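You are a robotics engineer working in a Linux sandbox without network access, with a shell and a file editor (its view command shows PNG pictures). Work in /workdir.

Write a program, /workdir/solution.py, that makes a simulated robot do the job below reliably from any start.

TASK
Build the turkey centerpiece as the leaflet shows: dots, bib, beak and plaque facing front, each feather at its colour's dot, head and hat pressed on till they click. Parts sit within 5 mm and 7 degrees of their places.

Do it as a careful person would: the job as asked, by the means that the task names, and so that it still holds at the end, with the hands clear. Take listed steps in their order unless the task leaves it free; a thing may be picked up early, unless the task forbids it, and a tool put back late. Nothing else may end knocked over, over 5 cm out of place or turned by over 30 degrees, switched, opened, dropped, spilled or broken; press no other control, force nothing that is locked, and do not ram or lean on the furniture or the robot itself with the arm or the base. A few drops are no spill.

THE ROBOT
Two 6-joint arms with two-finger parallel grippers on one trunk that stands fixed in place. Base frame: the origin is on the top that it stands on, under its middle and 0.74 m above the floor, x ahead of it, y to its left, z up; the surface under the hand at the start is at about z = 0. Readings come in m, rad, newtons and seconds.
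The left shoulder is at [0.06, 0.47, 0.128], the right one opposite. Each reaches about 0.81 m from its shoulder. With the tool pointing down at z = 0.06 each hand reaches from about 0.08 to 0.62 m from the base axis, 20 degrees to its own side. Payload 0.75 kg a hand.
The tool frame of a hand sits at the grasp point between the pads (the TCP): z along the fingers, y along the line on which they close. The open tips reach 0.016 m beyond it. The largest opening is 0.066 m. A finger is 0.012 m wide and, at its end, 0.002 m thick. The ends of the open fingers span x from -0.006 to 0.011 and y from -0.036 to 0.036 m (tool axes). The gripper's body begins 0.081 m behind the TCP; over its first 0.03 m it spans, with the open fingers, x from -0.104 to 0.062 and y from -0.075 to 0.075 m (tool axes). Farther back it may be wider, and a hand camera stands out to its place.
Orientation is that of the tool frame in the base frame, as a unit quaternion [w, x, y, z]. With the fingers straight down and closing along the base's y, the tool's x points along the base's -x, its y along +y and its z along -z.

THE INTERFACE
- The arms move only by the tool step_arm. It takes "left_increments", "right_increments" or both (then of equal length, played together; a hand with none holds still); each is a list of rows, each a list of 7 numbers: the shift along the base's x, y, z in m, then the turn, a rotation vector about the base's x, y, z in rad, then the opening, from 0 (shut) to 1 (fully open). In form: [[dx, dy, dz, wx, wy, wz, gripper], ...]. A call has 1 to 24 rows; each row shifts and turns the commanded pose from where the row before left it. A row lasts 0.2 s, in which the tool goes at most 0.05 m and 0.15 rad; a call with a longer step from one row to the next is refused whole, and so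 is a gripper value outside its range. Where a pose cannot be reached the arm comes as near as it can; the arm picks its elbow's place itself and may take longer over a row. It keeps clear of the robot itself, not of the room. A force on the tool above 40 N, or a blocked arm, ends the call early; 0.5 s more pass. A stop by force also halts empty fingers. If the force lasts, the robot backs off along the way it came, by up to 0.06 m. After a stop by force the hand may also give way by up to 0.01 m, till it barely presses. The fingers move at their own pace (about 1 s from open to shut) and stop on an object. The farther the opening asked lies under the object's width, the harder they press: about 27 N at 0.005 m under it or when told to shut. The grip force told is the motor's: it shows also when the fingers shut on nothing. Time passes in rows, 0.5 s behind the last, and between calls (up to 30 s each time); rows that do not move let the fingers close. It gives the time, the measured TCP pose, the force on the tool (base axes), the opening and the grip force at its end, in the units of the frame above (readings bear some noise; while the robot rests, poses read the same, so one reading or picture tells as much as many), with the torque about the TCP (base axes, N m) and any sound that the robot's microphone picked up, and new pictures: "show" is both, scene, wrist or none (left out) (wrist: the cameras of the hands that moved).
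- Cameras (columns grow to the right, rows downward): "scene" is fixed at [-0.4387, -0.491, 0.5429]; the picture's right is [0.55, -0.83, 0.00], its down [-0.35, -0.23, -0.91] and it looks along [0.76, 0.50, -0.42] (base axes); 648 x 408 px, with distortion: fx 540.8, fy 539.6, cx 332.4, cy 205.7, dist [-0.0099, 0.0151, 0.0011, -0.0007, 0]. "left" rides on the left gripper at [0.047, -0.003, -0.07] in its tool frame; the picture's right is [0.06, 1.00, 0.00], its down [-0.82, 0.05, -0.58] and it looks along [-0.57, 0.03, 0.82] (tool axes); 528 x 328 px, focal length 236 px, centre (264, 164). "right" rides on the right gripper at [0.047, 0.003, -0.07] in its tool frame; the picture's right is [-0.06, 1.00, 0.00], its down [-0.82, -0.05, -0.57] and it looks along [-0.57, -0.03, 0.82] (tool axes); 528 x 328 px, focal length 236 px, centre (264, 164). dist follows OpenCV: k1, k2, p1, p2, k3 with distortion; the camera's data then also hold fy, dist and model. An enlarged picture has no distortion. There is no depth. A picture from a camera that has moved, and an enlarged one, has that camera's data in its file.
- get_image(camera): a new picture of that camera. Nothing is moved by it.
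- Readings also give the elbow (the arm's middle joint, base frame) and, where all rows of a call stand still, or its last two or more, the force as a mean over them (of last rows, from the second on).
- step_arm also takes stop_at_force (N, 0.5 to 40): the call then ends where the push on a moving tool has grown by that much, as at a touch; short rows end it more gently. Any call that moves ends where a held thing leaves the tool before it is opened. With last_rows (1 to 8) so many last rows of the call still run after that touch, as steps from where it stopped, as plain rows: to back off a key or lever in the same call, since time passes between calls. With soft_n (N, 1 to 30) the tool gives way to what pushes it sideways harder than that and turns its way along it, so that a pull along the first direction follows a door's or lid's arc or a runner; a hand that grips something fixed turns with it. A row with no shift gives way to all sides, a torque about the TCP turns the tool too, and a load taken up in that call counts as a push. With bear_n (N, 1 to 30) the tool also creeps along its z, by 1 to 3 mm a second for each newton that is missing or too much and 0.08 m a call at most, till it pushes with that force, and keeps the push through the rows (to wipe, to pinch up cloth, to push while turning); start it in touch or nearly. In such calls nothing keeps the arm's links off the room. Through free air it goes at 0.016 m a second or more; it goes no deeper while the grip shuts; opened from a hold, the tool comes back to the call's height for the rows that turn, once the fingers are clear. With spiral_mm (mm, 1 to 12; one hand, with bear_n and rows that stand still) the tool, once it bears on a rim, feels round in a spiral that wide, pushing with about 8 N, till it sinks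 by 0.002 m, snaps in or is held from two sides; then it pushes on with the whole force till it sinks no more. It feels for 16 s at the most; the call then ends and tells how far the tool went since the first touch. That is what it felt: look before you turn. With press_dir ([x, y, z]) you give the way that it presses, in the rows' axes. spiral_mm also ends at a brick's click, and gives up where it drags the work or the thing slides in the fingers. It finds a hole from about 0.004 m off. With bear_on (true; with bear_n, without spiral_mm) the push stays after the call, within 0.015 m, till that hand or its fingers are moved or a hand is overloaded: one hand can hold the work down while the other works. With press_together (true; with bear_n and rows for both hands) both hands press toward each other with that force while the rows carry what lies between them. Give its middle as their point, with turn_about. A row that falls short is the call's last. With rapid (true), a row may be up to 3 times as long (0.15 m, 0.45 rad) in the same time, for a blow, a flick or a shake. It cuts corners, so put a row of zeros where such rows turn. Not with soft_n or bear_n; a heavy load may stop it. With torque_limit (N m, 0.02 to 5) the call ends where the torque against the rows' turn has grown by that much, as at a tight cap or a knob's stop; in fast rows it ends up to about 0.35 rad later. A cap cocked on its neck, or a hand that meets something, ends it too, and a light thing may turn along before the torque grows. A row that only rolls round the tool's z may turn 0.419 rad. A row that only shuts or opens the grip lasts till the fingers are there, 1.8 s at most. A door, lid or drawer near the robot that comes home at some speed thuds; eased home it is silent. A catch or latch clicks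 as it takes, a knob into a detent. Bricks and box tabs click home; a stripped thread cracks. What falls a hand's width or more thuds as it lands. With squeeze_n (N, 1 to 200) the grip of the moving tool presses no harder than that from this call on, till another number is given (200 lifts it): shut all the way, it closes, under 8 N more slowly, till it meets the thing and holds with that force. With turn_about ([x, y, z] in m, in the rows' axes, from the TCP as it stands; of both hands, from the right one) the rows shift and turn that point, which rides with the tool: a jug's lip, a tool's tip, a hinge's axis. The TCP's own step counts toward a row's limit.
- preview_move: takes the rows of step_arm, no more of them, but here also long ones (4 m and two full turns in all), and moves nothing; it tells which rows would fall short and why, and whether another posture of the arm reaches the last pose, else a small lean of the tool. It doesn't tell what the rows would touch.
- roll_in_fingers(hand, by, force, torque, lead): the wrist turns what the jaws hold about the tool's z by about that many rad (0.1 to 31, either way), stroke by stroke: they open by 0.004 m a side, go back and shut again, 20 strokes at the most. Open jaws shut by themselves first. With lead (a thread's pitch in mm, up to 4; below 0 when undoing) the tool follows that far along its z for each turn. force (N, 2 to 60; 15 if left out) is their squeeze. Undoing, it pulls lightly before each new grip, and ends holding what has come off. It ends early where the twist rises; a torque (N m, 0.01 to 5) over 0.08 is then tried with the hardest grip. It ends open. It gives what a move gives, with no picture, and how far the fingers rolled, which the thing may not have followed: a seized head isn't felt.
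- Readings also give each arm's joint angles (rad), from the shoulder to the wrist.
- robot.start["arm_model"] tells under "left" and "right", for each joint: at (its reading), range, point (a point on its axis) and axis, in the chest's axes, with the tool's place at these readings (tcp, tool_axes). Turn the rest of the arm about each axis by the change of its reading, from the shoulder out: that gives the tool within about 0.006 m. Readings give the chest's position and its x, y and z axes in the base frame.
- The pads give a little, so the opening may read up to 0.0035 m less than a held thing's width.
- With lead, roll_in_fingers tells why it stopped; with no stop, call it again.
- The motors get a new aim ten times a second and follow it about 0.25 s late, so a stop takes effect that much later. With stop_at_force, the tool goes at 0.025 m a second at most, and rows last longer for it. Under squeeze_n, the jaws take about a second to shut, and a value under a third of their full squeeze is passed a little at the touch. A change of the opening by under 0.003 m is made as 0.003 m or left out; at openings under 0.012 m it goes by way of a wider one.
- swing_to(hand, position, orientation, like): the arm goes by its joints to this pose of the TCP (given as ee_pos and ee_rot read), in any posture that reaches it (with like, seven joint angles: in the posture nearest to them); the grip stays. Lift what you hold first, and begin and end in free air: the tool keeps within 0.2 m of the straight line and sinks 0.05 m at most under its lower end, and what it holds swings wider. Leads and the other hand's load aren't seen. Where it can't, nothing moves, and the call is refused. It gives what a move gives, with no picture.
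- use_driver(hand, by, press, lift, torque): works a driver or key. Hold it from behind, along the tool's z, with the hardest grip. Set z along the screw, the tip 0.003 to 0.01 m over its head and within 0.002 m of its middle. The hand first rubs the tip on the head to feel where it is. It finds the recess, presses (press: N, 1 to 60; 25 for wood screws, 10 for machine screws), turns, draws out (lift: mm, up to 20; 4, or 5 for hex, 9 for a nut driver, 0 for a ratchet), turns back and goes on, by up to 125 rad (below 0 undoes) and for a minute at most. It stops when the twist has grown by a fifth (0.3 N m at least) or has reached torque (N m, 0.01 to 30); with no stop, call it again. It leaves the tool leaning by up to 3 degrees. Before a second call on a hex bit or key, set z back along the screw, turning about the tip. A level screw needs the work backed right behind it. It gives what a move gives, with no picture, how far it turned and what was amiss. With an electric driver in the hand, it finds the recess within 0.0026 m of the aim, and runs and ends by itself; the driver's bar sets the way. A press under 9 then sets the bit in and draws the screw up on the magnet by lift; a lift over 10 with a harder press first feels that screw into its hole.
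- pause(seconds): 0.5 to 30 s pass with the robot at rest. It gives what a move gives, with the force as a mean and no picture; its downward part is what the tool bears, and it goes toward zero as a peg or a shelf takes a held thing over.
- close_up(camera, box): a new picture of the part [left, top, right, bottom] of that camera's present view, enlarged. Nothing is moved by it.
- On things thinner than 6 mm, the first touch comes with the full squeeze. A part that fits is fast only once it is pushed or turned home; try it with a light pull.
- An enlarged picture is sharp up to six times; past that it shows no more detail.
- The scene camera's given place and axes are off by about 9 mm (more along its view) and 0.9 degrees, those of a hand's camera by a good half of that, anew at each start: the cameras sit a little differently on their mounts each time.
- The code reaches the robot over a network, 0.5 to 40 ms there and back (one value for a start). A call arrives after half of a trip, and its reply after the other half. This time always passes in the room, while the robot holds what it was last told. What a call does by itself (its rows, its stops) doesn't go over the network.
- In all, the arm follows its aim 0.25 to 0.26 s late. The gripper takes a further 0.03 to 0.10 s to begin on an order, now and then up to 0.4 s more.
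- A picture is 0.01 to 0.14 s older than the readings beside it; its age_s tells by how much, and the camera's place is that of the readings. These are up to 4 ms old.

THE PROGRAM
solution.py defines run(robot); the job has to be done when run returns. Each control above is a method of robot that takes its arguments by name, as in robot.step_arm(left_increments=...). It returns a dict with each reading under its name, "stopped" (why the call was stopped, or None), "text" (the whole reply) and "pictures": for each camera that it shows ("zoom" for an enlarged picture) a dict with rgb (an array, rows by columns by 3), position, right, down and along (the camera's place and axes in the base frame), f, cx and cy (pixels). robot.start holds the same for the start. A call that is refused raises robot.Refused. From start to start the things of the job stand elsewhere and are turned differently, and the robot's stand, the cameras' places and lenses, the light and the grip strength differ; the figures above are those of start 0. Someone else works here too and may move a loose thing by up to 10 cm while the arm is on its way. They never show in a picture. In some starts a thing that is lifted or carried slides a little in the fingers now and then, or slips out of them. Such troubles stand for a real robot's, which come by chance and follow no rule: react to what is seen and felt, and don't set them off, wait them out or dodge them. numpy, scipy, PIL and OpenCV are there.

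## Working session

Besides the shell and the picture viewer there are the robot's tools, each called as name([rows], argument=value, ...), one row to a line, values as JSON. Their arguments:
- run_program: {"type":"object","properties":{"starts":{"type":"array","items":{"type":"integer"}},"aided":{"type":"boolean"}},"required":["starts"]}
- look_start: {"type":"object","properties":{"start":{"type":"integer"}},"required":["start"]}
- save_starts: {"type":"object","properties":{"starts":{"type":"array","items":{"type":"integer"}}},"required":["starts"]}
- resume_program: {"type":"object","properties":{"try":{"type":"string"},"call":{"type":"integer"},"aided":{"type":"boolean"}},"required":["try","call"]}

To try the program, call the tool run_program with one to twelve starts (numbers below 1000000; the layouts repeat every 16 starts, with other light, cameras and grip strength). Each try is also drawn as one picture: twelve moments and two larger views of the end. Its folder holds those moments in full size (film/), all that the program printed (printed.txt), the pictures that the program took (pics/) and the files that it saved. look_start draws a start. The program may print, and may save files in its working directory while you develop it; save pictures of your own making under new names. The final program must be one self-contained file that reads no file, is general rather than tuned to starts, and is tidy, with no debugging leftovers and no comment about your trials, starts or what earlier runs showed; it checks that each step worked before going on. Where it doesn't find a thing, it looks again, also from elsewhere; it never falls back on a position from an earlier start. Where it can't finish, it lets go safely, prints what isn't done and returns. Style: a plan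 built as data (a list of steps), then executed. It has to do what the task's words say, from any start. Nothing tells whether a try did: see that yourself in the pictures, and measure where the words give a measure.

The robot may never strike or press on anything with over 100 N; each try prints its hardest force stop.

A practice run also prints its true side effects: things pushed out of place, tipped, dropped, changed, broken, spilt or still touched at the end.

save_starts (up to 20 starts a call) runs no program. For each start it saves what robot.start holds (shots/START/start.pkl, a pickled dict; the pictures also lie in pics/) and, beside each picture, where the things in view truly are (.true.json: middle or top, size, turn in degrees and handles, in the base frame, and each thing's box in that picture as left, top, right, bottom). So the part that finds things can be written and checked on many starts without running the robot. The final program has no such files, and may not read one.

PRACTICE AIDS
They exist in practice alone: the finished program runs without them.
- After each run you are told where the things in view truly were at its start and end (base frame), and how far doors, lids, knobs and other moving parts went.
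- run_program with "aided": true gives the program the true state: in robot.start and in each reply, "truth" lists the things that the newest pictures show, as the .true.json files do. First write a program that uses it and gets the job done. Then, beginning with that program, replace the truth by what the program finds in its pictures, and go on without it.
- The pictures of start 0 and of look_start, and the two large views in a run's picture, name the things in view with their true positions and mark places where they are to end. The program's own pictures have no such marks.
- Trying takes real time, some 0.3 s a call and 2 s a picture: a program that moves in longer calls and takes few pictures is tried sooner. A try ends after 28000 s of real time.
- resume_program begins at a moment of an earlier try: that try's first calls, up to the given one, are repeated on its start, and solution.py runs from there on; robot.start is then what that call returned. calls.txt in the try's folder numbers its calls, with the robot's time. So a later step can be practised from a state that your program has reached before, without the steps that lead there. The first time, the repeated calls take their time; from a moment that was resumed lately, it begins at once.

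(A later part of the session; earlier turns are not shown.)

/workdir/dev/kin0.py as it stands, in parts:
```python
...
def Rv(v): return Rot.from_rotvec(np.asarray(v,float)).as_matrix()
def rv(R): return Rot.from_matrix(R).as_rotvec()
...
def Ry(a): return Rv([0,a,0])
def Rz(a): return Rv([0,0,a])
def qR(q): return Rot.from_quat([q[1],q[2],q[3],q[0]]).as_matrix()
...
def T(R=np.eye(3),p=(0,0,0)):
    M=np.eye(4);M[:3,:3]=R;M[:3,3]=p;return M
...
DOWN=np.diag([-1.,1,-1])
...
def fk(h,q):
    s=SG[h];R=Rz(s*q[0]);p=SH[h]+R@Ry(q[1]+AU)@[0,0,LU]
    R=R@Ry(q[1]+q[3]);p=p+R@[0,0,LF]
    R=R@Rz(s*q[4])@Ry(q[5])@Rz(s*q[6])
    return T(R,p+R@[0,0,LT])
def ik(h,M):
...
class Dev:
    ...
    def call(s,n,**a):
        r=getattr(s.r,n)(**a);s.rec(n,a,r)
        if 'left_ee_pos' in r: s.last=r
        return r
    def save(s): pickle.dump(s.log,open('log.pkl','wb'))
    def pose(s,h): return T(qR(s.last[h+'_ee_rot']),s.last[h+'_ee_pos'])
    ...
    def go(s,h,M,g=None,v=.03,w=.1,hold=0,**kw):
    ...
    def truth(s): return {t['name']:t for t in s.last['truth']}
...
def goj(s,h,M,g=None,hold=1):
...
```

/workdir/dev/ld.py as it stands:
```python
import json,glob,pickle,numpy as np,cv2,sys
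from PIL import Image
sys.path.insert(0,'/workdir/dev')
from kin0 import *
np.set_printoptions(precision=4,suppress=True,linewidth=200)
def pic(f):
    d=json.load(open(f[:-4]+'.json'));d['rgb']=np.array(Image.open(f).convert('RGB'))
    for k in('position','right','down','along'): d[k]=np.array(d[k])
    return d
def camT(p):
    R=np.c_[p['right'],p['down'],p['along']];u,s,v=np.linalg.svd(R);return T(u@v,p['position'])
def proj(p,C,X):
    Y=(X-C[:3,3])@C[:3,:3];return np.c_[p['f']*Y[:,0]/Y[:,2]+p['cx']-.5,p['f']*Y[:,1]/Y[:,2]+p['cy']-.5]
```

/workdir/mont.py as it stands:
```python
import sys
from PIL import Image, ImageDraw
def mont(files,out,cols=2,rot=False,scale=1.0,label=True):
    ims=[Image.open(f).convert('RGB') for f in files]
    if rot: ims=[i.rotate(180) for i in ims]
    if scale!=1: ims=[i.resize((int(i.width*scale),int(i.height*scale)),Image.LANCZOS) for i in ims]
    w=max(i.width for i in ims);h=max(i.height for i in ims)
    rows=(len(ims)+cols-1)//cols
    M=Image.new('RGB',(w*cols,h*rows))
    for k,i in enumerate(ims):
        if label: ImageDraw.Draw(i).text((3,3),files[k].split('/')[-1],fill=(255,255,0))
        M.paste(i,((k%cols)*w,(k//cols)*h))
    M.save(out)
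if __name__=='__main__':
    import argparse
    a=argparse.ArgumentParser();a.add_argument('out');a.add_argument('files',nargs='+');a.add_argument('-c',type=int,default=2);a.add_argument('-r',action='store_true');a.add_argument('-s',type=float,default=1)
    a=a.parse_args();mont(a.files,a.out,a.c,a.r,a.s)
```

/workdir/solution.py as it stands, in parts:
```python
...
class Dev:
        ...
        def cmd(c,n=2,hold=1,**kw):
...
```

```bash
cd /workdir && ls runs/006_start0/pics/*zoom.png | wc -l; ls runs/005_start0/pics/*zoom.png | wc -l; python3 mont.py pics/m1.png -r -c 6 -s 0.5 $(ls runs/006_start0/pics/*zoom.png); python3 mont.py pics/m2.png -r -c 6 -s 0.5 $(ls runs/005_start0/pics/*zoom.png); cat dev/e2.py
```

```text
42
11
def run(robot):
    D=Dev(robot)
    try: run2(robot,D)
    finally: D.save()
def run2(robot,D):
    np.set_printoptions(precision=3,suppress=True,linewidth=200)
    tr=D.truth()
    def aim(h,P,yaw,tilt,dist,roll=0):
        az=np.arctan2(P[1]-SH[h][1],P[0]-SH[h][0])
        R=Rz(az+np.radians(yaw))@Ry(-np.radians(tilt))@DOWN@Rz(np.radians(roll))
        ax=R@np.array([-np.sin(.28),0,np.cos(.28)])
        return T(R,P-ax*dist-R@[.047,0,-.07])
    park={'left':T(Rz(0)@DOWN,[.33,.47,.3]),'right':T(Rz(0)@DOWN,[.33,-.47,.25])}
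    for h in SH:
        D.go(h,T(D.cmd[h][:3,:3],[*D.cmd[h][:2,3],.28]));D.go(h,park[h])
    def shots(h,name,views,size,dz=0):
        P=np.array(tr[name]['centre'])+[0,0,dz]
        for v in views:
            M=aim(h,P,*v);s=ik(h,M)
            if not s or abs(s[0][6])>2.9 or s[0][5]>2.1 or s[0][5]<.25: print('no ik',name,v);continue
            up=M.copy();up[2,3]=max(M[2,3],.2)
            c=D.cmd[h].copy();c[2,3]=max(c[2,3],.2)
            D.go(h,c);D.goj(h,up);D.goj(h,M,hold=1)
            p=D.call('get_image',camera=h)['pictures'][h]
            Y=np.c_[p['right'],p['down'],p['along']].T@(P-p['position']);u=264+235.5*Y[0]/Y[2];w=164+235.5*Y[1]/Y[2];r=235.5*size/Y[2]
            D.call('close_up',camera=h,box=[int(max(0,u-r)),int(max(0,w-r)),int(min(528,u+r)),int(min(328,max(20,w+r)))])
            print(name,v,len(D.log)-1)
        c=D.cmd[h].copy();c[2,3]=max(c[2,3],.22);D.go(h,c)
    V=[(0,0,.25),(0,35,.27),(-60,35,.27),(60,35,.27),(0,0,.25,130),(0,0,.25,-130)]
    shots('right','tail fan',[(0,0,.22,90),(0,0,.25,130),(0,0,.25,-130),(-100,30,.27)],.06)
    shots('right','turkey head',V[:4],.04)
    shots('right','pilgrim hat',V[:3],.04)
    shots('right','thanks plaque',[(0,0,.22),(-60,25,.25),(0,0,.22,-100),(0,0,.22,100),(110,25,.25)],.07)
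    shots('right','turkey body',[(0,25,.25),(0,55,.27),(-50,50,.27),(50,50,.27),(0,25,.25,130)],.06)
    shots('right','turkey plinth',[(0,20,.25),(0,20,.25,90),(0,20,.25,-90),(40,40,.25)],.08)
    D.goj('right',park['right'])
    shots('left','feather holder',[(0,0,.33),(0,30,.36),(60,35,.36),(-60,35,.36),(0,0,.33,150),(0,0,.33,-90)],.11,.04)
    D.goj('left',park['left'])
    for h in SH:
        D.go(h,T(Rz(0)@Ry(.35)@DOWN,[.25,-.25 if h=='right' else .25,.25]))
        for g in [1,.75,.5,.3,.12,0]:
            D.go(h,D.cmd[h],g=g,hold=3);D.call('get_image',camera=h);D.call('close_up',camera=h,box=[154,70,374,207]);print(h,g,D.last[h+'_opening'],len(D.log)-1)
```

View /workdir/pics/m1.png

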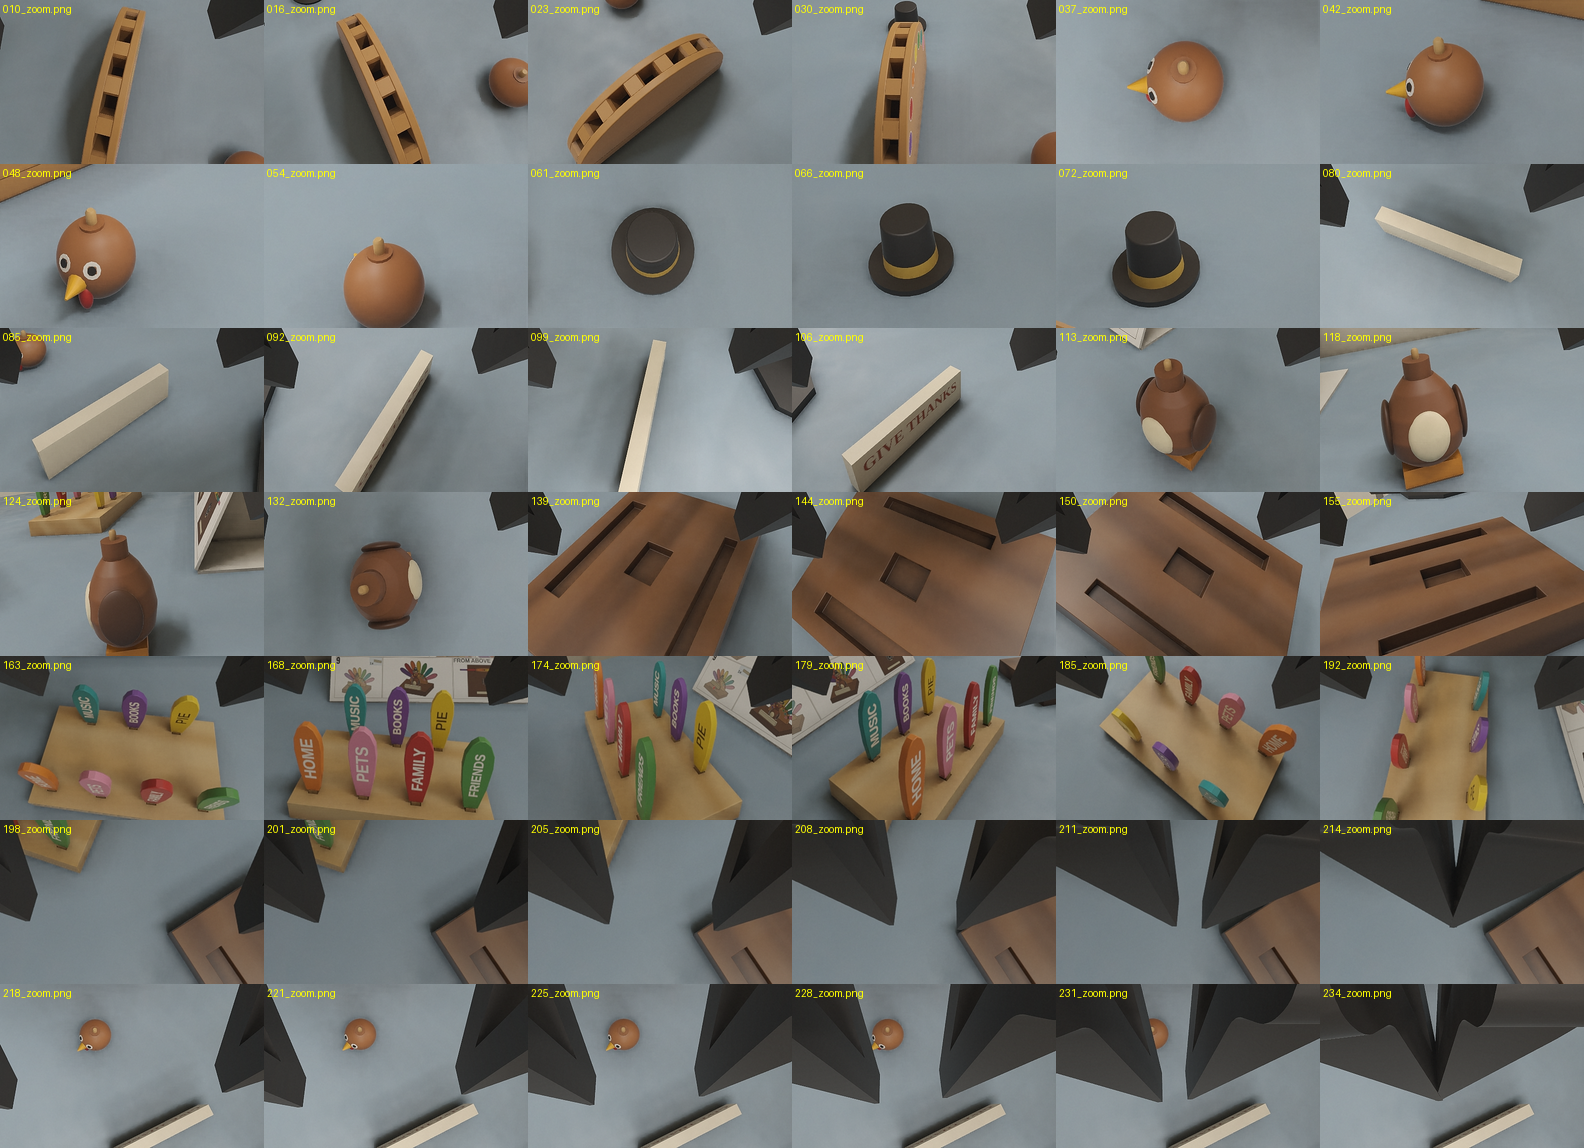

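```bash
cd /workdir && cat dev/e3.py; cat dev/a8.py; cat runs/007_start1/printed.txt | head -120
```

```text
def run(robot):
    np.set_printoptions(precision=1,suppress=True,linewidth=200)
    D=Dev(robot);J=[0,1,3,4,5,6]
    for h in ['right','left']:
        sg=-SG[h]
        C=D.q(h)
        def cmd(c,n=2,hold=1,**kw):
            nonlocal C
            while True:
                Ms=[fk(h,C+(c-C)*t) for t in np.linspace(0,1,n+1)]
                rows=[[*map(float,b[:3,3]-a[:3,3]),*map(float,rv(b[:3,:3]@a[:3,:3].T)),1] for a,b in zip(Ms,Ms[1:])]
                if all(np.linalg.norm(r[:3])<.04 and np.linalg.norm(r[3:6])<.14 for r in rows): break
                n+=1
            rows+=[[0,0,0,0,0,0,1]]*hold;C=c.copy()
            for i in range(0,len(rows),24): D.call('step_arm',**{h+'_increments':rows[i:i+24]},**kw)
            return (C-D.q(h))[J]*1000
        for M in [T(DOWN,[.3,sg*.4,.22]),T(Rz(-sg*1.)@Ry(-.6)@DOWN,[.32,sg*.03,.18]),T(Rz(-sg*2.)@Ry(-.7)@DOWN@Rz(1.),[.3,sg*.1,.22])]:
            q=ik(h,M)[0];cmd(q);u=np.array([1,1,0,1,1,1,1.])
            a=cmd(q+.05*u);a2=cmd(q+.05*u);b=cmd(q-.0*u);b2=cmd(q);v=np.array([1,1,0,-1,-1,1,-1.]);cmd(q-.05*v);c=cmd(q);d=cmd(q-.05*v)
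            print(h,'q',q[J],'\n half',(a-b)/2,'centre',(a+b)/2,'creep',a2-a,b2-b,'\n half',v[J]*(c-d)/2,'centre',(c+d)/2)
        cmd(q)
        for k in range(6): print('  small',cmd(C+.002*v,1))
        for k in range(14): print('  back',cmd(C-.003*v,1))
        cmd(ik(h,T(DOWN,[.3,sg*.45,.25]))[0])
    D.save()
from ld import *
np.set_printoptions(precision=4,suppress=True,linewidth=200)
log=pickle.load(open('runs/004_start10/log.pkl','rb'));J=[0,1,3,4,5,6];h='right'
def jac(h,q):
    M=fk(h,q);out=[]
    for j in J:
        N=fk(h,q+1e-5*np.eye(7)[j]);out.append(np.r_[N[:3,3]-M[:3,3],rv(N[:3,:3]@M[:3,:3].T)]/1e-5)
    return np.array(out).T
E=[];TT=[];DQ=[];prev=None
for i,(n,a,d) in enumerate(log):
    if n!='step_arm' or h+'_increments' not in a: continue
    M=T(qR(d[h+'_ee_rot']),d[h+'_ee_pos']);q=ik(h,M)[0];qc=ik(h,d['cmd'][h])
    if not qc: continue
    e=(qc[0]-q)[J];tau=jac(h,q).T@np.r_[d[h+'_ft_force'],d[h+'_torque']]
    if len(a[h+'_increments'])==24: prev=q;continue
    if prev is not None and (i>50 or i%3==0): print(i,'dq',np.round((q-prev)[J]*1000).astype(int),'e',np.round(e*1000,1),'tau',np.round(tau,2))
    prev=q;E.append(e);TT.append(tau)
E=np.array(E);TT=np.array(TT)
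for j in range(6):
    c=np.polyfit(E[:,j],TT[:,j],1);print(j,c,(TT[:,j]-np.polyval(c,E[:,j])).std())
print([ (k,v) for k,v in log[60][2].items() if k not in('truth','cmd','pictures')])
right q [ 0.3 -0.4  2.   0.   1.5  0.3] 
 half [5.5 8.  7.5 1.  1.5 6. ] centre [-8.7  8.4 -5.5  4.  -2.3 -7.2] creep [ 0.  0. -4.  0.  0. -2.] [1. 0. 0. 2. 2. 0.] 
 half [8.  6.  9.  5.5 1.  5. ] centre [-8.2  6.4 -4.   7.5 -2.8 -8.2]
right q [ 1.   0.2  1.6 -0.   0.7  0.1] 
 half [5.  8.5 5.5 0.5 6.  6. ] centre [ -1.4  -7.2 -12.    7.5   7.8  -7.1] creep [0. 0. 0. 0. 0. 0.] [0. 0. 1. 0. 0. 0.] 
 half [ 4.5  8.5  6.   4.  -0.5  4. ] centre [ -1.9  -3.2 -13.5   4.    2.3  -4.1]
right q [ 0.7  0.1  1.6  0.7  1.3 -0.5] 
 half [1.  8.5 8.5 1.5 6.  5. ] centre [  3.4   0.6 -15.8   3.5   5.8  -1.4] creep [ 0.  0. -2.  0.  0.  0.] [0. 0. 0. 0. 0. 0.] 
 half [ 6.   9.  10.   4.5  2.   7.5] centre [  0.4   0.1 -17.3   0.5   9.8  -3.9]
  small [  6.4   6.1 -22.3  -2.    5.8  -9.4]
  small [  6.4   8.1 -23.3  -1.    8.8 -11.4]
  small [  7.4   7.1 -23.3  -3.    5.8  -6.4]
  small [  3.4   9.1 -23.3  -1.   11.8  -8.4]
  small [  5.4   9.1 -22.3  -3.   11.8  -3.4]
  small [  6.4   9.1 -24.3  -3.    9.8  -5.4]
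  back [  3.4   6.1 -21.3   0.    6.8  -2.4]
  back [  0.4   3.1 -18.3   3.    9.8  -1.4]
  back [ -2.6   0.1 -13.3   0.    7.8   1.6]
  back [ -4.6  -2.9 -12.3  -2.   10.8   4.6]
  back [-5.6 -5.9 -9.3  1.   7.8  0.6]
  back [-3.6 -8.9 -7.3 -1.   5.8  3.6]
  back [-4.6 -9.9 -8.3  2.   8.8  2.6]
  back [ -3.6 -12.9  -7.3   0.    5.8   2.6]
  back [ -5.6 -12.9  -4.3   3.    5.8   1.6]
  back [ -2.6 -13.9  -2.3   0.    4.8  -0.4]
  back [ -5.6 -12.9  -5.3   3.    8.8  -2.4]
  back [ -7.6 -14.9  -2.3   6.    5.8  -6.4]
  back [ -4.6 -10.9  -4.3   4.    7.8  -3.4]
  back [ -6.6 -13.9  -3.3   7.    6.8  -5.4]
left q [ 0.3 -0.4  2.  -0.   1.5  0.3] 
 half [ 2.5  7.5  8.5  5.  -0.5  2. ] centre [-1.7  8.9  0.5  3.  -4.3 -0.2] creep [ 0.  0. -2.  0.  0.  0.] [0. 0. 0. 0. 0. 0.] 
 half [2.  6.5 9.5 1.5 3.5 7.5] centre [-1.2  8.9 -2.5 -0.5 -5.3 -1.7]
left q [ 1.   0.2  1.6 -0.   0.7  0.1] 
 half [ 4.  6. 11. -2.  6. 11.] centre [  0.6  -1.7 -15.5  -7.    7.8   6.9] creep [0. 0. 0. 0. 0. 0.] [0. 0. 0. 0. 0. 1.] 
 half [ 3.5 12.  13.   6.5  6.   2.5] centre [ -0.9  -1.7 -13.5  -3.5   4.8   6.4]
left q [ 0.7  0.1  1.6  0.7  1.3 -2.5] 
 half [ 4.  12.5  7.   3.   0.5  3. ] centre [  3.4 -28.4  22.7  -2.  -34.7  -6.4] creep [0. 0. 0. 0. 0. 0.] [0. 0. 0. 0. 0. 0.] 
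 half [ 1.5 12.  11.   3.5  5.5  7.5] centre [  2.9 -26.9  25.7   1.5 -40.7  -6.9]
  small [  8.4 -14.9  15.7   1.  -38.2 -13.4]
  small [ 10.4 -12.9  15.7  -1.  -36.2 -15.4]
  small [  8.4 -19.9  18.7   1.  -41.2 -15.4]
  small [  9.4 -17.9  16.7  -1.  -39.2 -17.4]
  small [  7.4 -16.9  16.7   0.  -37.2 -14.4]
  small [  6.4 -14.9  14.7  -2.  -35.2 -16.4]
  back [  3.4 -17.9  17.7   1.  -38.2 -13.4]
  back [  0.4 -20.9  20.7   4.  -43.2 -10.4]
  back [ -2.6 -23.9  25.7   7.  -42.2  -7.4]
  back [  1.4 -26.9  26.7   2.  -40.2  -4.4]
  back [ -1.6 -29.9  29.7   5.  -40.2  -8.4]
  back [ -3.6 -32.9  32.7   8.  -41.2  -8.4]
  back [ -2.6 -34.9  30.7   0.  -40.2  -5.4]
  back [ -5.6 -31.9  29.7   3.  -36.2  -6.4]
  back [ -3.6 -31.9  29.7   6.  -39.2  -5.4]
  back [ -4.6 -32.9  32.7   9.  -41.2  -9.4]
  back [ -2.6 -33.9  29.7   3.  -42.2  -6.4]
  back [ -5.6 -35.9  32.7   6.  -43.2  -9.4]
  back [ -4.6 -29.9  25.7   2.  -37.2  -8.4]
  back [ -2.6 -32.9  28.7   5.  -40.2  -9.4]
```

```bash
cd /workdir && cat > dev/a9.py <<'EOF'
from ld import *
np.set_printoptions(precision=1,suppress=True,linewidth=200)
J=[0,1,3,4,5,6]
log=pickle.load(open(sys.argv[1]+'/log.pkl','rb'))
for h in ['right']:
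    C=None;prev=None
    for i,(n,a,d) in enumerate(log):
        M=T(qR(d[h+'_ee_rot']),d[h+'_ee_pos']);q=ik(h,M)[0]
        if n=='start': C=fk(h,np.array(d[h+'_joint angles']));prev=q;pc=q;continue
        if h+'_increments' not in a: continue
        for r in a[h+'_increments']: C=T(Rv(r[3:6])@C[:3,:3],C[:3,3]+r[:3])
        qc=ik(h,C)[0]
        print(i,len(a[h+'_increments']),'dc',np.round((qc-pc)[J]*1000).astype(int),'dq',(q-prev)[J]*1000,'e',(qc-q)[J]*1000)
        prev=q;pc=qc
EOF
python3 dev/a9.py runs/007_start13
```

```text
1 4 dc [ 234  -25  321    1 -310  234] dq [ 234.9  -15.8  313.4   -0.3 -302.9  231.3] e [-0.8 -9.6  7.7  1.6 -6.9  3.1]
2 3 dc [50 50 50 50 50 50] dq [46.2 29.2 52.  45.5 43.  54. ] e [ 3.  11.2  5.7  6.1  0.1 -0.8]
3 3 dc [0 0 0 0 0 0] dq [-0.3  0.8  0.2  0.7  1.1 -0.3] e [ 3.2 10.4  5.5  5.5 -1.  -0.5]
4 3 dc [-50 -50 -50 -50 -50 -50] dq [-39.8 -35.3 -35.3 -47.6 -46.8 -41.5] e [-7.  -4.3 -9.2  3.1 -4.1 -9.1]
5 3 dc [0 0 0 0 0 0] dq [ 0.6 -1.7  0.  -1.1 -2.2  0.6] e [-7.5 -2.7 -9.2  4.2 -1.9 -9.7]
6 3 dc [-50 -50  50  50 -50  50] dq [-47.7 -45.1  33.1  43.1 -46.8  42.1] e [-9.8 -7.6  7.7 11.1 -5.1 -1.8]
7 3 dc [ 50  50 -50 -50  50 -50] dq [ 31.6  31.2 -26.4 -39.7  44.5 -50.4] e [  8.6  11.2 -15.9   0.8   0.4  -1.4]
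8 3 dc [-50 -50  50  50 -50  50] dq [-39.1 -36.5  29.1  47.7 -44.   42.5] e [-2.3 -2.4  5.   3.1 -5.7  6.1]
9 13 dc [ 814  570 -368  -90 -750 -265] dq [ 814.4  562.1 -331.8  -92.  -765.  -242.4] e [ -2.9   5.4 -31.7   5.1   8.8 -16.4]
10 3 dc [50 50 50 50 50 50] dq [46.9 49.3 34.  46.5 42.3 37.1] e [  0.3   6.1 -15.7   8.6  16.5  -3.5]
11 3 dc [0 0 0 0 0 0] dq [ 0.3  1.3 -1.2 -0.9  2.7  0.9] e [ -0.1   4.9 -14.5   9.5  13.9  -4.4]
12 3 dc [-50 -50 -50 -50 -50 -50] dq [-45.9 -27.1 -39.7 -36.3 -40.7 -48. ] e [ -4.2 -18.1 -24.7  -4.3   4.6  -6.4]
13 3 dc [0 0 0 0 0 0] dq [-0.1 -0.  -1.7  0.1  1.7 -0.2] e [ -4.1 -18.1 -23.   -4.4   2.9  -6.2]
14 3 dc [-50 -50  50  50 -50  50] dq [-48.8 -47.2  30.3  40.6 -46.9  42.9] e [ -5.3 -20.8  -3.3   5.   -0.3   1. ]
15 3 dc [ 50  50 -50 -50  50 -50] dq [ 42.   24.6 -26.4 -43.6  40.4 -38.1] e [  2.7   4.6 -27.   -1.3   9.3 -10.9]
16 3 dc [-50 -50  50  50 -50  50] dq [-41.1 -24.9  22.7  37.9 -38.5  40.3] e [ -6.2 -20.5   0.3  10.8  -2.3  -1.3]
17 7 dc [-286   -3  -74  695  582 -575] dq [-290.2  -11.2  -45.1  707.2  567.2 -571.2] e [ -2.2 -12.5 -28.4  -1.5  12.6  -5.3]
18 3 dc [50 50 50 50 50 50] dq [43.6 39.3 16.8 41.  57.8 45.8] e [ 4.2 -1.7  4.8  7.5  4.8 -1.2]
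19 3 dc [0 0 0 0 0 0] dq [ 0.1 -1.1  3.4  0.8 -2.3  0. ] e [ 4.1 -0.6  1.4  6.7  7.1 -1.2]
20 3 dc [-50 -50 -50 -50 -50 -50] dq [-45.3 -34.1 -27.1 -39.7 -43.9 -45.8] e [ -0.6 -16.5 -21.5  -3.6   1.   -5.4]
21 3 dc [0 0 0 0 0 0] dq [ 0.7  0.2 -2.5 -2.5  1.3  2.7] e [ -1.3 -16.8 -19.   -1.1  -0.3  -8. ]
22 3 dc [-50 -50  50  50 -50  50] dq [-46.7 -52.1  34.4  43.2 -53.8  41.8] e [ -4.6 -14.7  -3.4   5.7   3.5   0.2]
23 3 dc [ 50  50 -50 -50  50 -50] dq [ 38.5  30.8 -30.2 -38.4  51.1 -40.6] e [  6.9   4.5 -23.2  -6.    2.4  -9.2]
24 3 dc [-50 -50  50  50 -50  50] dq [-42.6 -30.3  30.8  43.5 -46.8  40.2] e [ -0.5 -15.1  -4.    0.5  -0.8   0.6]
25 3 dc [ 50  50 -50 -50  50 -50] dq [ 43.3  28.9 -28.7 -43.3  41.1 -44.7] e [  6.2   5.9 -25.3  -6.2   8.1  -4.7]
26 2 dc [ 2  2 -2 -2  2 -2] dq [ 0.2  0.5 -1.5 -0.5  1.2 -0.7] e [  7.9   7.4 -25.8  -7.7   8.9  -5.9]
27 2 dc [ 2  2 -2 -2  2 -2] dq [ 3.4  1.4 -1.5 -4.   1.1 -4.6] e [  6.5   8.  -26.3  -5.7   9.8  -3.3]
28 2 dc [ 2  2 -2 -2  2 -2] dq [ 1.8 -0.5  0.2 -0.5 -2.2 -0.7] e [  6.8  10.5 -28.5  -7.2  14.   -4.7]
29 2 dc [ 2  2 -2 -2  2 -2] dq [ 1.   8.4 -7.9 -1.5 10.   0.1] e [  7.8   4.2 -22.6  -7.8   5.9  -6.7]
30 2 dc [ 2  2 -2 -2  2 -2] dq [ 3.6  2.3 -2.4 -6.6  0.8 -2.9] e [  6.2   3.8 -22.2  -3.1   7.1  -5.9]
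31 2 dc [ 2  2 -2 -2  2 -2] dq [ 1.7  0.5 -0.8 -0.4 -0.2 -0. ] e [  6.5   5.4 -23.4  -4.7   9.4  -7.9]
32 2 dc [-3 -3  3  3 -3  3] dq [-0.2 -0.4  0.4  0.6 -1.5 -2. ] e [  3.7   2.7 -20.9  -2.3   7.9  -2.9]
33 2 dc [-3 -3  3  3 -3  3] dq [ 0.  -0.1 -0.3 -0.1  0.2  0.2] e [  0.7  -0.2 -17.6   0.8   4.7  -0.1]
34 2 dc [-3 -3  3  3 -3  3] dq [ 0.2 -0.3  0.7  3.8 -5.9  1.7] e [ -2.5  -2.9 -15.4  -0.    7.6   1.2]
35 2 dc [-3 -3  3  3 -3  3] dq [-1.   1.5 -2.1  4.5 -0.3  1.6] e [ -4.5  -7.4 -10.3  -1.5   4.9   2.6]
36 2 dc [-3 -3  3  3 -3  3] dq [-5.1  0.5 -0.2  4.4 -1.2 -0.2] e [ -2.4 -10.9  -7.1  -2.9   3.1   5.8]
37 2 dc [-3 -3  3  3 -3  3] dq [-2.8 -1.5  2.6  4.8 -4.2 -2.3] e [ -2.6 -12.5  -6.7  -4.7   4.3  11.1]
38 2 dc [-3 -3  3  3 -3  3] dq [-2.9  0.4  3.3  2.4 -3.4  1.5] e [ -2.7 -15.8  -7.   -4.1   4.6  12.6]
39 2 dc [-3 -3  3  3 -3  3] dq [-0.2 -4.8  3.8  2.  -7.3 10.2] e [ -5.4 -14.   -7.8  -3.1   9.    5.4]
40 2 dc [-3 -3  3  3 -3  3] dq [-3.4 -5.1  3.3  1.8 -2.5  2.4] e [ -5.  -11.9  -8.2  -1.9   8.4   6. ]
41 2 dc [-3 -3  3  3 -3  3] dq [-4.1 -2.1  3.4  2.1  1.1  2.9] e [ -3.9 -12.9  -8.5  -1.    4.4   6.1]
42 2 dc [-3 -3  3  3 -3  3] dq [-2.8 -4.   1.7  1.8 -4.7  9.1] e [ -4.1 -11.9  -7.2   0.3   6.   -0. ]
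43 2 dc [-3 -3  3  3 -3  3] dq [-0.6 -0.1  3.4  2.9 -2.5  3.1] e [ -6.5 -14.8  -7.6   0.3   5.6  -0.2]
44 2 dc [-3 -3  3  3 -3  3] dq [-2.6 -5.7  4.4  2.1 -6.2 -1.2] e [ -7.  -12.   -9.    1.2   8.8   4. ]
45 2 dc [-3 -3  3  3 -3  3] dq [-2.8  0.   0.1  1.9  0.4  6.4] e [ -7.2 -15.1  -6.1   2.3   5.3   0.7]
46 11 dc [-598 -465  236 -735  404  510] dq [-602.4 -469.3  214.3 -728.9  410.9  503.5] e [ -3.  -10.9  15.2  -3.8  -2.    6.7]
```

```bash
cd /workdir && cat > dev/a9.py <<'EOF'
from ld import *
np.set_printoptions(precision=1,suppress=True,linewidth=200)
J=[0,1,3,4,5,6]
log=pickle.load(open(sys.argv[1]+'/log.pkl','rb'))
h='right'
for i in list(range(2,6))+list(range(10,14))+list(range(18,22))+list(range(25,46)):
    n,a,d=log[i];p=log[i-1][2]
    M=T(qR(d[h+'_ee_rot']),d[h+'_ee_pos']);P=T(qR(p[h+'_ee_rot']),p[h+'_ee_pos']);r=np.array(a[h+'_increments']).sum(0)
    q=np.array(d[h+'_joint angles']);F=fk(h,q)
    print(i,'cmd',r[:3]*1000,r[3:6]*1000,'got',(M[:3,3]-P[:3,3])*1000,rv(M[:3,:3]@P[:3,:3].T)*1000,'dqread',(q-np.array(p[h+'_joint angles']))[J]*1000,'q-ik',(q-ik(h,M)[0])[J]*1000)
print([ (log[i][2]['left_ee_pos'],log[i][2]['left_ee_rot'],log[i][2]['left_joint angles']) for i in range(20,25)])
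EOF
python3 dev/a9.py runs/007_start13
```

```text
2 cmd [-23.3  15.7 -25.3] [ -1.9 158.1  -2.8] got [-23.2  13.9 -21.1] [  1.7 132.  -10.3] dqread [46. 28. 50. 47. 43. 54.] q-ik [-0.8 -0.2 -1.3  1.1  0.9 -1.6]
3 cmd [0. 0. 0.] [0. 0. 0.] got [-0.2  0.  -0.2] [ 0.   2.1 -0. ] dqread [0. 2. 0. 0. 0. 0.] q-ik [-0.6  1.  -1.5  0.5 -0.2 -1.3]
4 cmd [ 23.3 -15.7  25.3] [   1.9 -158.1    2.8] got [ 19.7 -13.7  17.6] [  -6.1 -126.2    4.6] dqread [-39. -35. -35. -48. -45. -42.] q-ik [ 0.2  1.3 -1.1  0.1  1.6 -1.9]
5 cmd [0. 0. 0.] [0. 0. 0.] got [0.3 0.  0.4] [-0. -4.  0.] dqread [ 0. -2.  0.  0. -2.  0.] q-ik [-0.3  1.  -1.2  1.2  1.8 -2.5]
10 cmd [-37.5  -2.4 -49.5] [-96.5 135.3  -8.1] got [-33.1   0.8 -41.9] [-80.  114.5  -0.2] dqread [47. 49. 33. 47. 45. 36.] q-ik [ 0.7 -0.1 -1.2  0.6  2.8 -2.4]
11 cmd [0. 0. 0.] [0. 0. 0.] got [-0.1 -0.1 -0.4] [-2.6  0.8 -0.1] dqread [0. 0. 0. 0. 0. 0.] q-ik [ 0.3 -1.4  0.1  1.5  0.1 -3.3]
12 cmd [37.5  2.4 49.5] [  96.5 -135.3    8.1] got [32.5  1.9 32.7] [  66.6 -101.5    7.9] dqread [-46. -24. -41. -39. -36. -43.] q-ik [ 0.2  1.7 -1.2 -1.3  4.8  1.7]
13 cmd [0. 0. 0.] [0. 0. 0.] got [0.1 0.1 0.5] [0. 0. 0.] dqread [ 0. -2. -2.  0.  0.  0.] q-ik [ 0.3 -0.3 -1.5 -1.4  3.1  1.9]
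18 cmd [-36.1   7.5 -30.4] [-67.9 166.9  34.4] got [-29.9   8.2 -16.4] [-46.3 131.4  36.8] dqread [43. 39. 20. 42. 57. 45.] q-ik [-0.2  0.2  2.1 -0.5 -0.  -1.8]
19 cmd [0. 0. 0.] [0. 0. 0.] got [-0.3 -0.2 -0.5] [-0.1  0.7 -1.7] dqread [0. 0. 1. 2. 0. 0.] q-ik [-0.3  1.3 -0.3  0.7  2.3 -1.8]
20 cmd [36.1 -7.5 30.4] [  67.9 -166.9  -34.4] got [30.  -8.1 17.6] [  45.3 -125.2  -30. ] dqread [-45. -35. -28. -42. -45. -43.] q-ik [ 0.   0.4 -1.2 -1.6  1.2  1. ]
21 cmd [0. 0. 0.] [0. 0. 0.] got [0.1 0.1 0.4] [-1.7 -0.9 -0. ] dqread [ 0.  0. -1.  0.  0.  0.] q-ik [-0.7  0.1  0.3  0.8 -0.1 -1.7]
25 cmd [-12.   11.  -11.3] [-45.7 -30.1 128.2] got [-13.4   7.   -8.5] [-37.6 -27.4 111.5] dqread [ 44.  29. -30. -44.  44. -44.] q-ik [-0.2 -0.1 -0.9 -1.3  1.3 -0.3]
26 cmd [-0.5  0.4 -0.5] [-1.8 -1.2  5.1] got [0.  0.1 0.2] [-0.  -0.7  1.7] dqread [ 0.  0. -2. -1.  2.  0.] q-ik [-0.5 -0.6 -1.5 -1.8  2.1  0.4]
27 cmd [-0.5  0.4 -0.5] [-1.8 -1.2  5.1] got [-0.8  0.5 -0.6] [-2.1 -4.6  8.3] dqread [ 4.  2.  0. -4.  0. -5.] q-ik [ 0.1 -0.1  0.1 -1.8  1.   0. ]
28 cmd [-0.5  0.4 -0.5] [-1.8 -1.2  5.1] got [-0.3  0.5  0.1] [ 0.9 -2.3  1. ] dqread [ 1.  0.  0.  0. -2.  0.] q-ik [-0.6  0.5 -0.2 -1.3  1.2  0.7]
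29 cmd [-0.5  0.4 -0.5] [-1.8 -1.2  5.1] got [-0.2  0.6 -1.2] [-5.5  6.   7.6] dqread [ 2.  9. -9. -2. 10.  0.] q-ik [ 0.4  1.1 -1.3 -1.8  1.1  0.6]
30 cmd [-0.5  0.4 -0.5] [-1.8 -1.2  5.1] got [-0.4  0.4 -1. ] [-4.4 -5.4  7.4] dqread [ 4.  1. -1. -3.  0. -6.] q-ik [ 0.8 -0.2  0.1  1.8  0.4 -2.5]
31 cmd [-0.5  0.4 -0.5] [-1.8 -1.2  5.1] got [-0.4  0.5  0. ] [-0.  -0.7  1.6] dqread [ 0.  0.  0. -2.  0.  0.] q-ik [-0.9 -0.7  0.9  0.2  0.6 -2.5]
32 cmd [ 0.7 -0.6  0.7] [ 2.7  1.7 -7.7] got [0.2 0.1 0.1] [ 1.6 -1.7  0.2] dqread [ 1.  0.  0.  0. -1.  0.] q-ik [ 0.3 -0.3  0.5 -0.3  1.1 -0.5]
33 cmd [ 0.7 -0.6  0.7] [ 2.7  1.7 -7.7] got [0.  0.  0.1] [0. 0. 0.] dqread [0. 0. 0. 0. 0. 0.] q-ik [ 0.3 -0.3  0.7 -0.3  0.9 -0.8]
34 cmd [ 0.7 -0.6  0.7] [ 2.7  1.8 -7.7] got [0.5 1.  0.4] [ 4.5 -0.1 -5.5] dqread [ 0.  0. -2.  4. -4.  0.] q-ik [ 0.1 -0.  -2.  -0.1  2.8 -2.5]
35 cmd [ 0.7 -0.6  0.7] [ 2.7  1.8 -7.7] got [0.5 0.7 0.6] [ 3.4  3.2 -3.2] dqread [-1.  0.  2.  5. -3.  2.] q-ik [ 0.1 -1.5  2.1  0.5  0.1 -2.1]
36 cmd [ 0.7 -0.6  0.7] [ 2.7  1.8 -7.7] got [ 1.8 -0.5  0.4] [ 3.6  2.2 -6.5] dqread [-6.  0.  0.  3. -2.  0.] q-ik [-0.8 -2.   2.2 -0.9 -0.7 -1.9]
37 cmd [ 0.7 -0.6  0.7] [ 2.7  1.8 -7.7] got [ 0.9 -0.1  0.4] [ 5.2 -0.1 -4.6] dqread [-1.  0.  0.  4. -4.  0.] q-ik [ 1.  -0.5 -0.3 -1.7 -0.5  0.4]
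38 cmd [ 0.7 -0.6  0.7] [ 2.7  1.8 -7.7] got [ 1.  -0.5 -0.9] [ 0.4  3.  -6.7] dqread [-4.  0.  3.  3. -3.  2.] q-ik [-0.1 -0.9 -0.6 -1.2 -0.1  0.9]
39 cmd [ 0.7 -0.6  0.7] [ 2.7  1.8 -7.7] got [0.3 0.1 1.1] [  2.3   1.8 -13. ] dqread [-2. -3.  4.  4. -5.  9.] q-ik [-1.8  0.9 -0.5  0.9  2.2 -0.3]
40 cmd [ 0.7 -0.6  0.7] [ 2.7  1.8 -7.7] got [ 0.7 -1.1  1.3] [ 2.8 -0.3 -7.2] dqread [-1. -5.  3.  0. -2.  3.] q-ik [ 0.6  1.  -0.8 -1.   2.7  0.3]
41 cmd [ 0.7 -0.7  0.7] [ 2.7  1.8 -7.7] got [ 0.5 -1.4  0. ] [-0.4  4.7 -6. ] dqread [-4. -4.  4.  2. -2.  2.] q-ik [ 0.7 -0.9 -0.2 -1.  -0.4 -0.6]
42 cmd [ 0.7 -0.7  0.7] [ 2.7  1.8 -7.7] got [ 1.2 -0.5  1.4] [  2.3   1.8 -13.1] dqread [-3. -2.  1.  1. -3.  9.] q-ik [ 0.5  1.1 -0.9 -1.8  1.3 -0.7]
43 cmd [ 0.7 -0.7  0.7] [ 2.7  1.8 -7.7] got [-0.1  0.  -0.7] [ 0.3  4.7 -5.1] dqread [ 0. -1.  4.  4. -2.  1.] q-ik [ 1.1  0.2 -0.3 -0.7  1.8 -2.8]
44 cmd [ 0.7 -0.7  0.7] [ 2.7  1.8 -7.7] got [ 0.8 -0.7  1.3] [ 5.1 -4.4 -6.1] dqread [-4. -5.  3.  2. -7.  0.] q-ik [-0.3  0.9 -1.7 -0.8  1.  -1.6]
45 cmd [ 0.7 -0.7  0.7] [ 2.7  1.8 -7.7] got [ 0.8 -0.5  0.2] [-0.3  5.4 -7.6] dqread [-3.  0.  0.  1.  2.  7.] q-ik [-0.6  0.9 -1.7 -1.8  2.5 -1. ]
[([0.4107, 0.5629, 0.2083], [-0.013, -0.002, 1.0, -0.003], [-0.258, 0.031, 0.0, 1.599, 0.0, 1.539, -0.255]), ([0.4107, 0.5629, 0.2083], [-0.013, -0.002, 1.0, -0.003], [-0.258, 0.031, 0.0, 1.599, 0.0, 1.539, -0.255]), ([0.4107, 0.5629, 0.2083], [-0.013, -0.002, 1.0, -0.003], [-0.258, 0.031, 0.0, 1.599, 0.0, 1.539, -0.255]), ([0.4107, 0.563, 0.2083], [-0.013, -0.002, 1.0, -0.003], [-0.258, 0.031, 0.0, 1.599, 0.0, 1.539, -0.255]), ([0.4107, 0.563, 0.2083], [-0.013, -0.002, 1.0, -0.003], [-0.258, 0.031, 0.0, 1.599, 0.0, 1.539, -0.255])]
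```

```bash
cd /workdir && cat > dev/e4.py <<'EOF'
def run(robot):
    D=Dev(robot)
    try: run2(robot,D)
    finally: D.save()
def run2(robot,D):
    np.set_printoptions(precision=3,suppress=True,linewidth=200)
    tr=D.truth();h='right'
    D.goj('left',T(DOWN,[.33,.47,.3]))
    P=np.array(tr['turkey plinth']['centre']);yaw=np.radians(tr['turkey plinth']['yaw'])
    M=T(Rz(1.0)@Ry(-.4)@DOWN,P+[0,-.02,.12]);D.goj(h,M)
    def st(v,n,pic=False):
        for i in range(n):
            D.call('step_arm',right_increments=[[*v,1],[0,0,0,0,0,0,1]])
            if pic: D.call('close_up',camera=h,box=[164,20,364,144])
    st([.01,0,0,0,0,0],2);st([.0003,0,0,0,0,0],25,True)
    st([0,0,-.01,0,0,0],2);st([0,0,-.0003,0,0,0],25)
    st([0,0,0,0,0,.05],2);st([0,0,0,0,0,.002],20)
    st([0,0,0,0,.05,0],2);st([0,0,0,0,.002,0],20)
    D.cmd[h]=D.pose(h)
    # push the plinth from its right side
    R=Rz(1.2)@Ry(-.5)@DOWN
    D.go(h,T(R,P+[.05,-.17,.12]),g=0);D.go(h,T(R,P+[.05,-.17,.018]));D.go(h,T(R,P+[.05,.04,.018]),v=.01)
    D.go(h,T(R,P+[.05,-.0,.018]));D.go(h,T(R,P+[.05,-.05,.2]))
EOF
cat dev/kin0.py dev/e4.py > solution.py
```

```text
(no output)
```

run_program(starts=[10], aided=true)

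```text
start 10: the program ran to its end; ended at 107 s after 130 calls; force stops 0; side effects: none; picture: runs/008_start10/film.png
truly, at the start (base frame, m): turkey plinth middle [0.299, -0.017, 0.016], turned 54.0 degrees; tail fan middle [0.505, -0.274, 0.041], turned -109.0 degrees; purple feather middle [0.271, 0.317, 0.066], turned -64.0 degrees; red feather middle [0.203, 0.25, 0.066], turned -64.0 degrees; orange feather middle [0.149, 0.361, 0.066], turned -64.0 degrees; yellow feather middle [0.298, 0.261, 0.066], turned -64.0 degrees; green feather middle [0.231, 0.194, 0.066], turned -64.0 degrees; pink feather middle [0.176, 0.305, 0.066], turned -64.0 degrees; turkey body middle [0.078, -0.308, 0.045], turned 72.0 degrees; thanks plaque middle [0.298, -0.366, 0.018], turned -82.0 degrees; turkey head middle [0.372, -0.34, 0.021], turned -174.0 degrees; pilgrim hat middle [0.346, -0.526, 0.014], turned -58.0 degrees; feather holder middle [0.23, 0.297, 0.013], turned -64.0 degrees; turkey leaflet middle [0.567, 0.354, 0.133], turned -87.0 degrees
truly, at the end (base frame, m): turkey plinth middle [0.273, 0.034, 0.016], turned 62.0 degrees; tail fan middle [0.505, -0.274, 0.041], turned -109.0 degrees; purple feather middle [0.271, 0.317, 0.066], turned -64.0 degrees; red feather middle [0.203, 0.25, 0.066], turned -64.0 degrees; orange feather middle [0.149, 0.361, 0.066], turned -64.0 degrees; yellow feather middle [0.298, 0.261, 0.066], turned -64.0 degrees; green feather middle [0.231, 0.194, 0.066], turned -64.0 degrees; teal feather middle [0.243, 0.373, 0.066], turned -64.0 degrees; pink feather middle [0.176, 0.305, 0.066], turned -64.0 degrees; turkey body middle [0.078, -0.308, 0.045], turned 72.0 degrees; turkey head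 middle [0.372, -0.34, 0.021], turned -174.0 degrees; pilgrim hat middle [0.346, -0.526, 0.014], turned -58.0 degrees; turkey leaflet middle [0.567, 0.354, 0.133], turned -87.0 degrees; feather holder middle [0.23, 0.297, 0.013], turned -64.0 degrees
```

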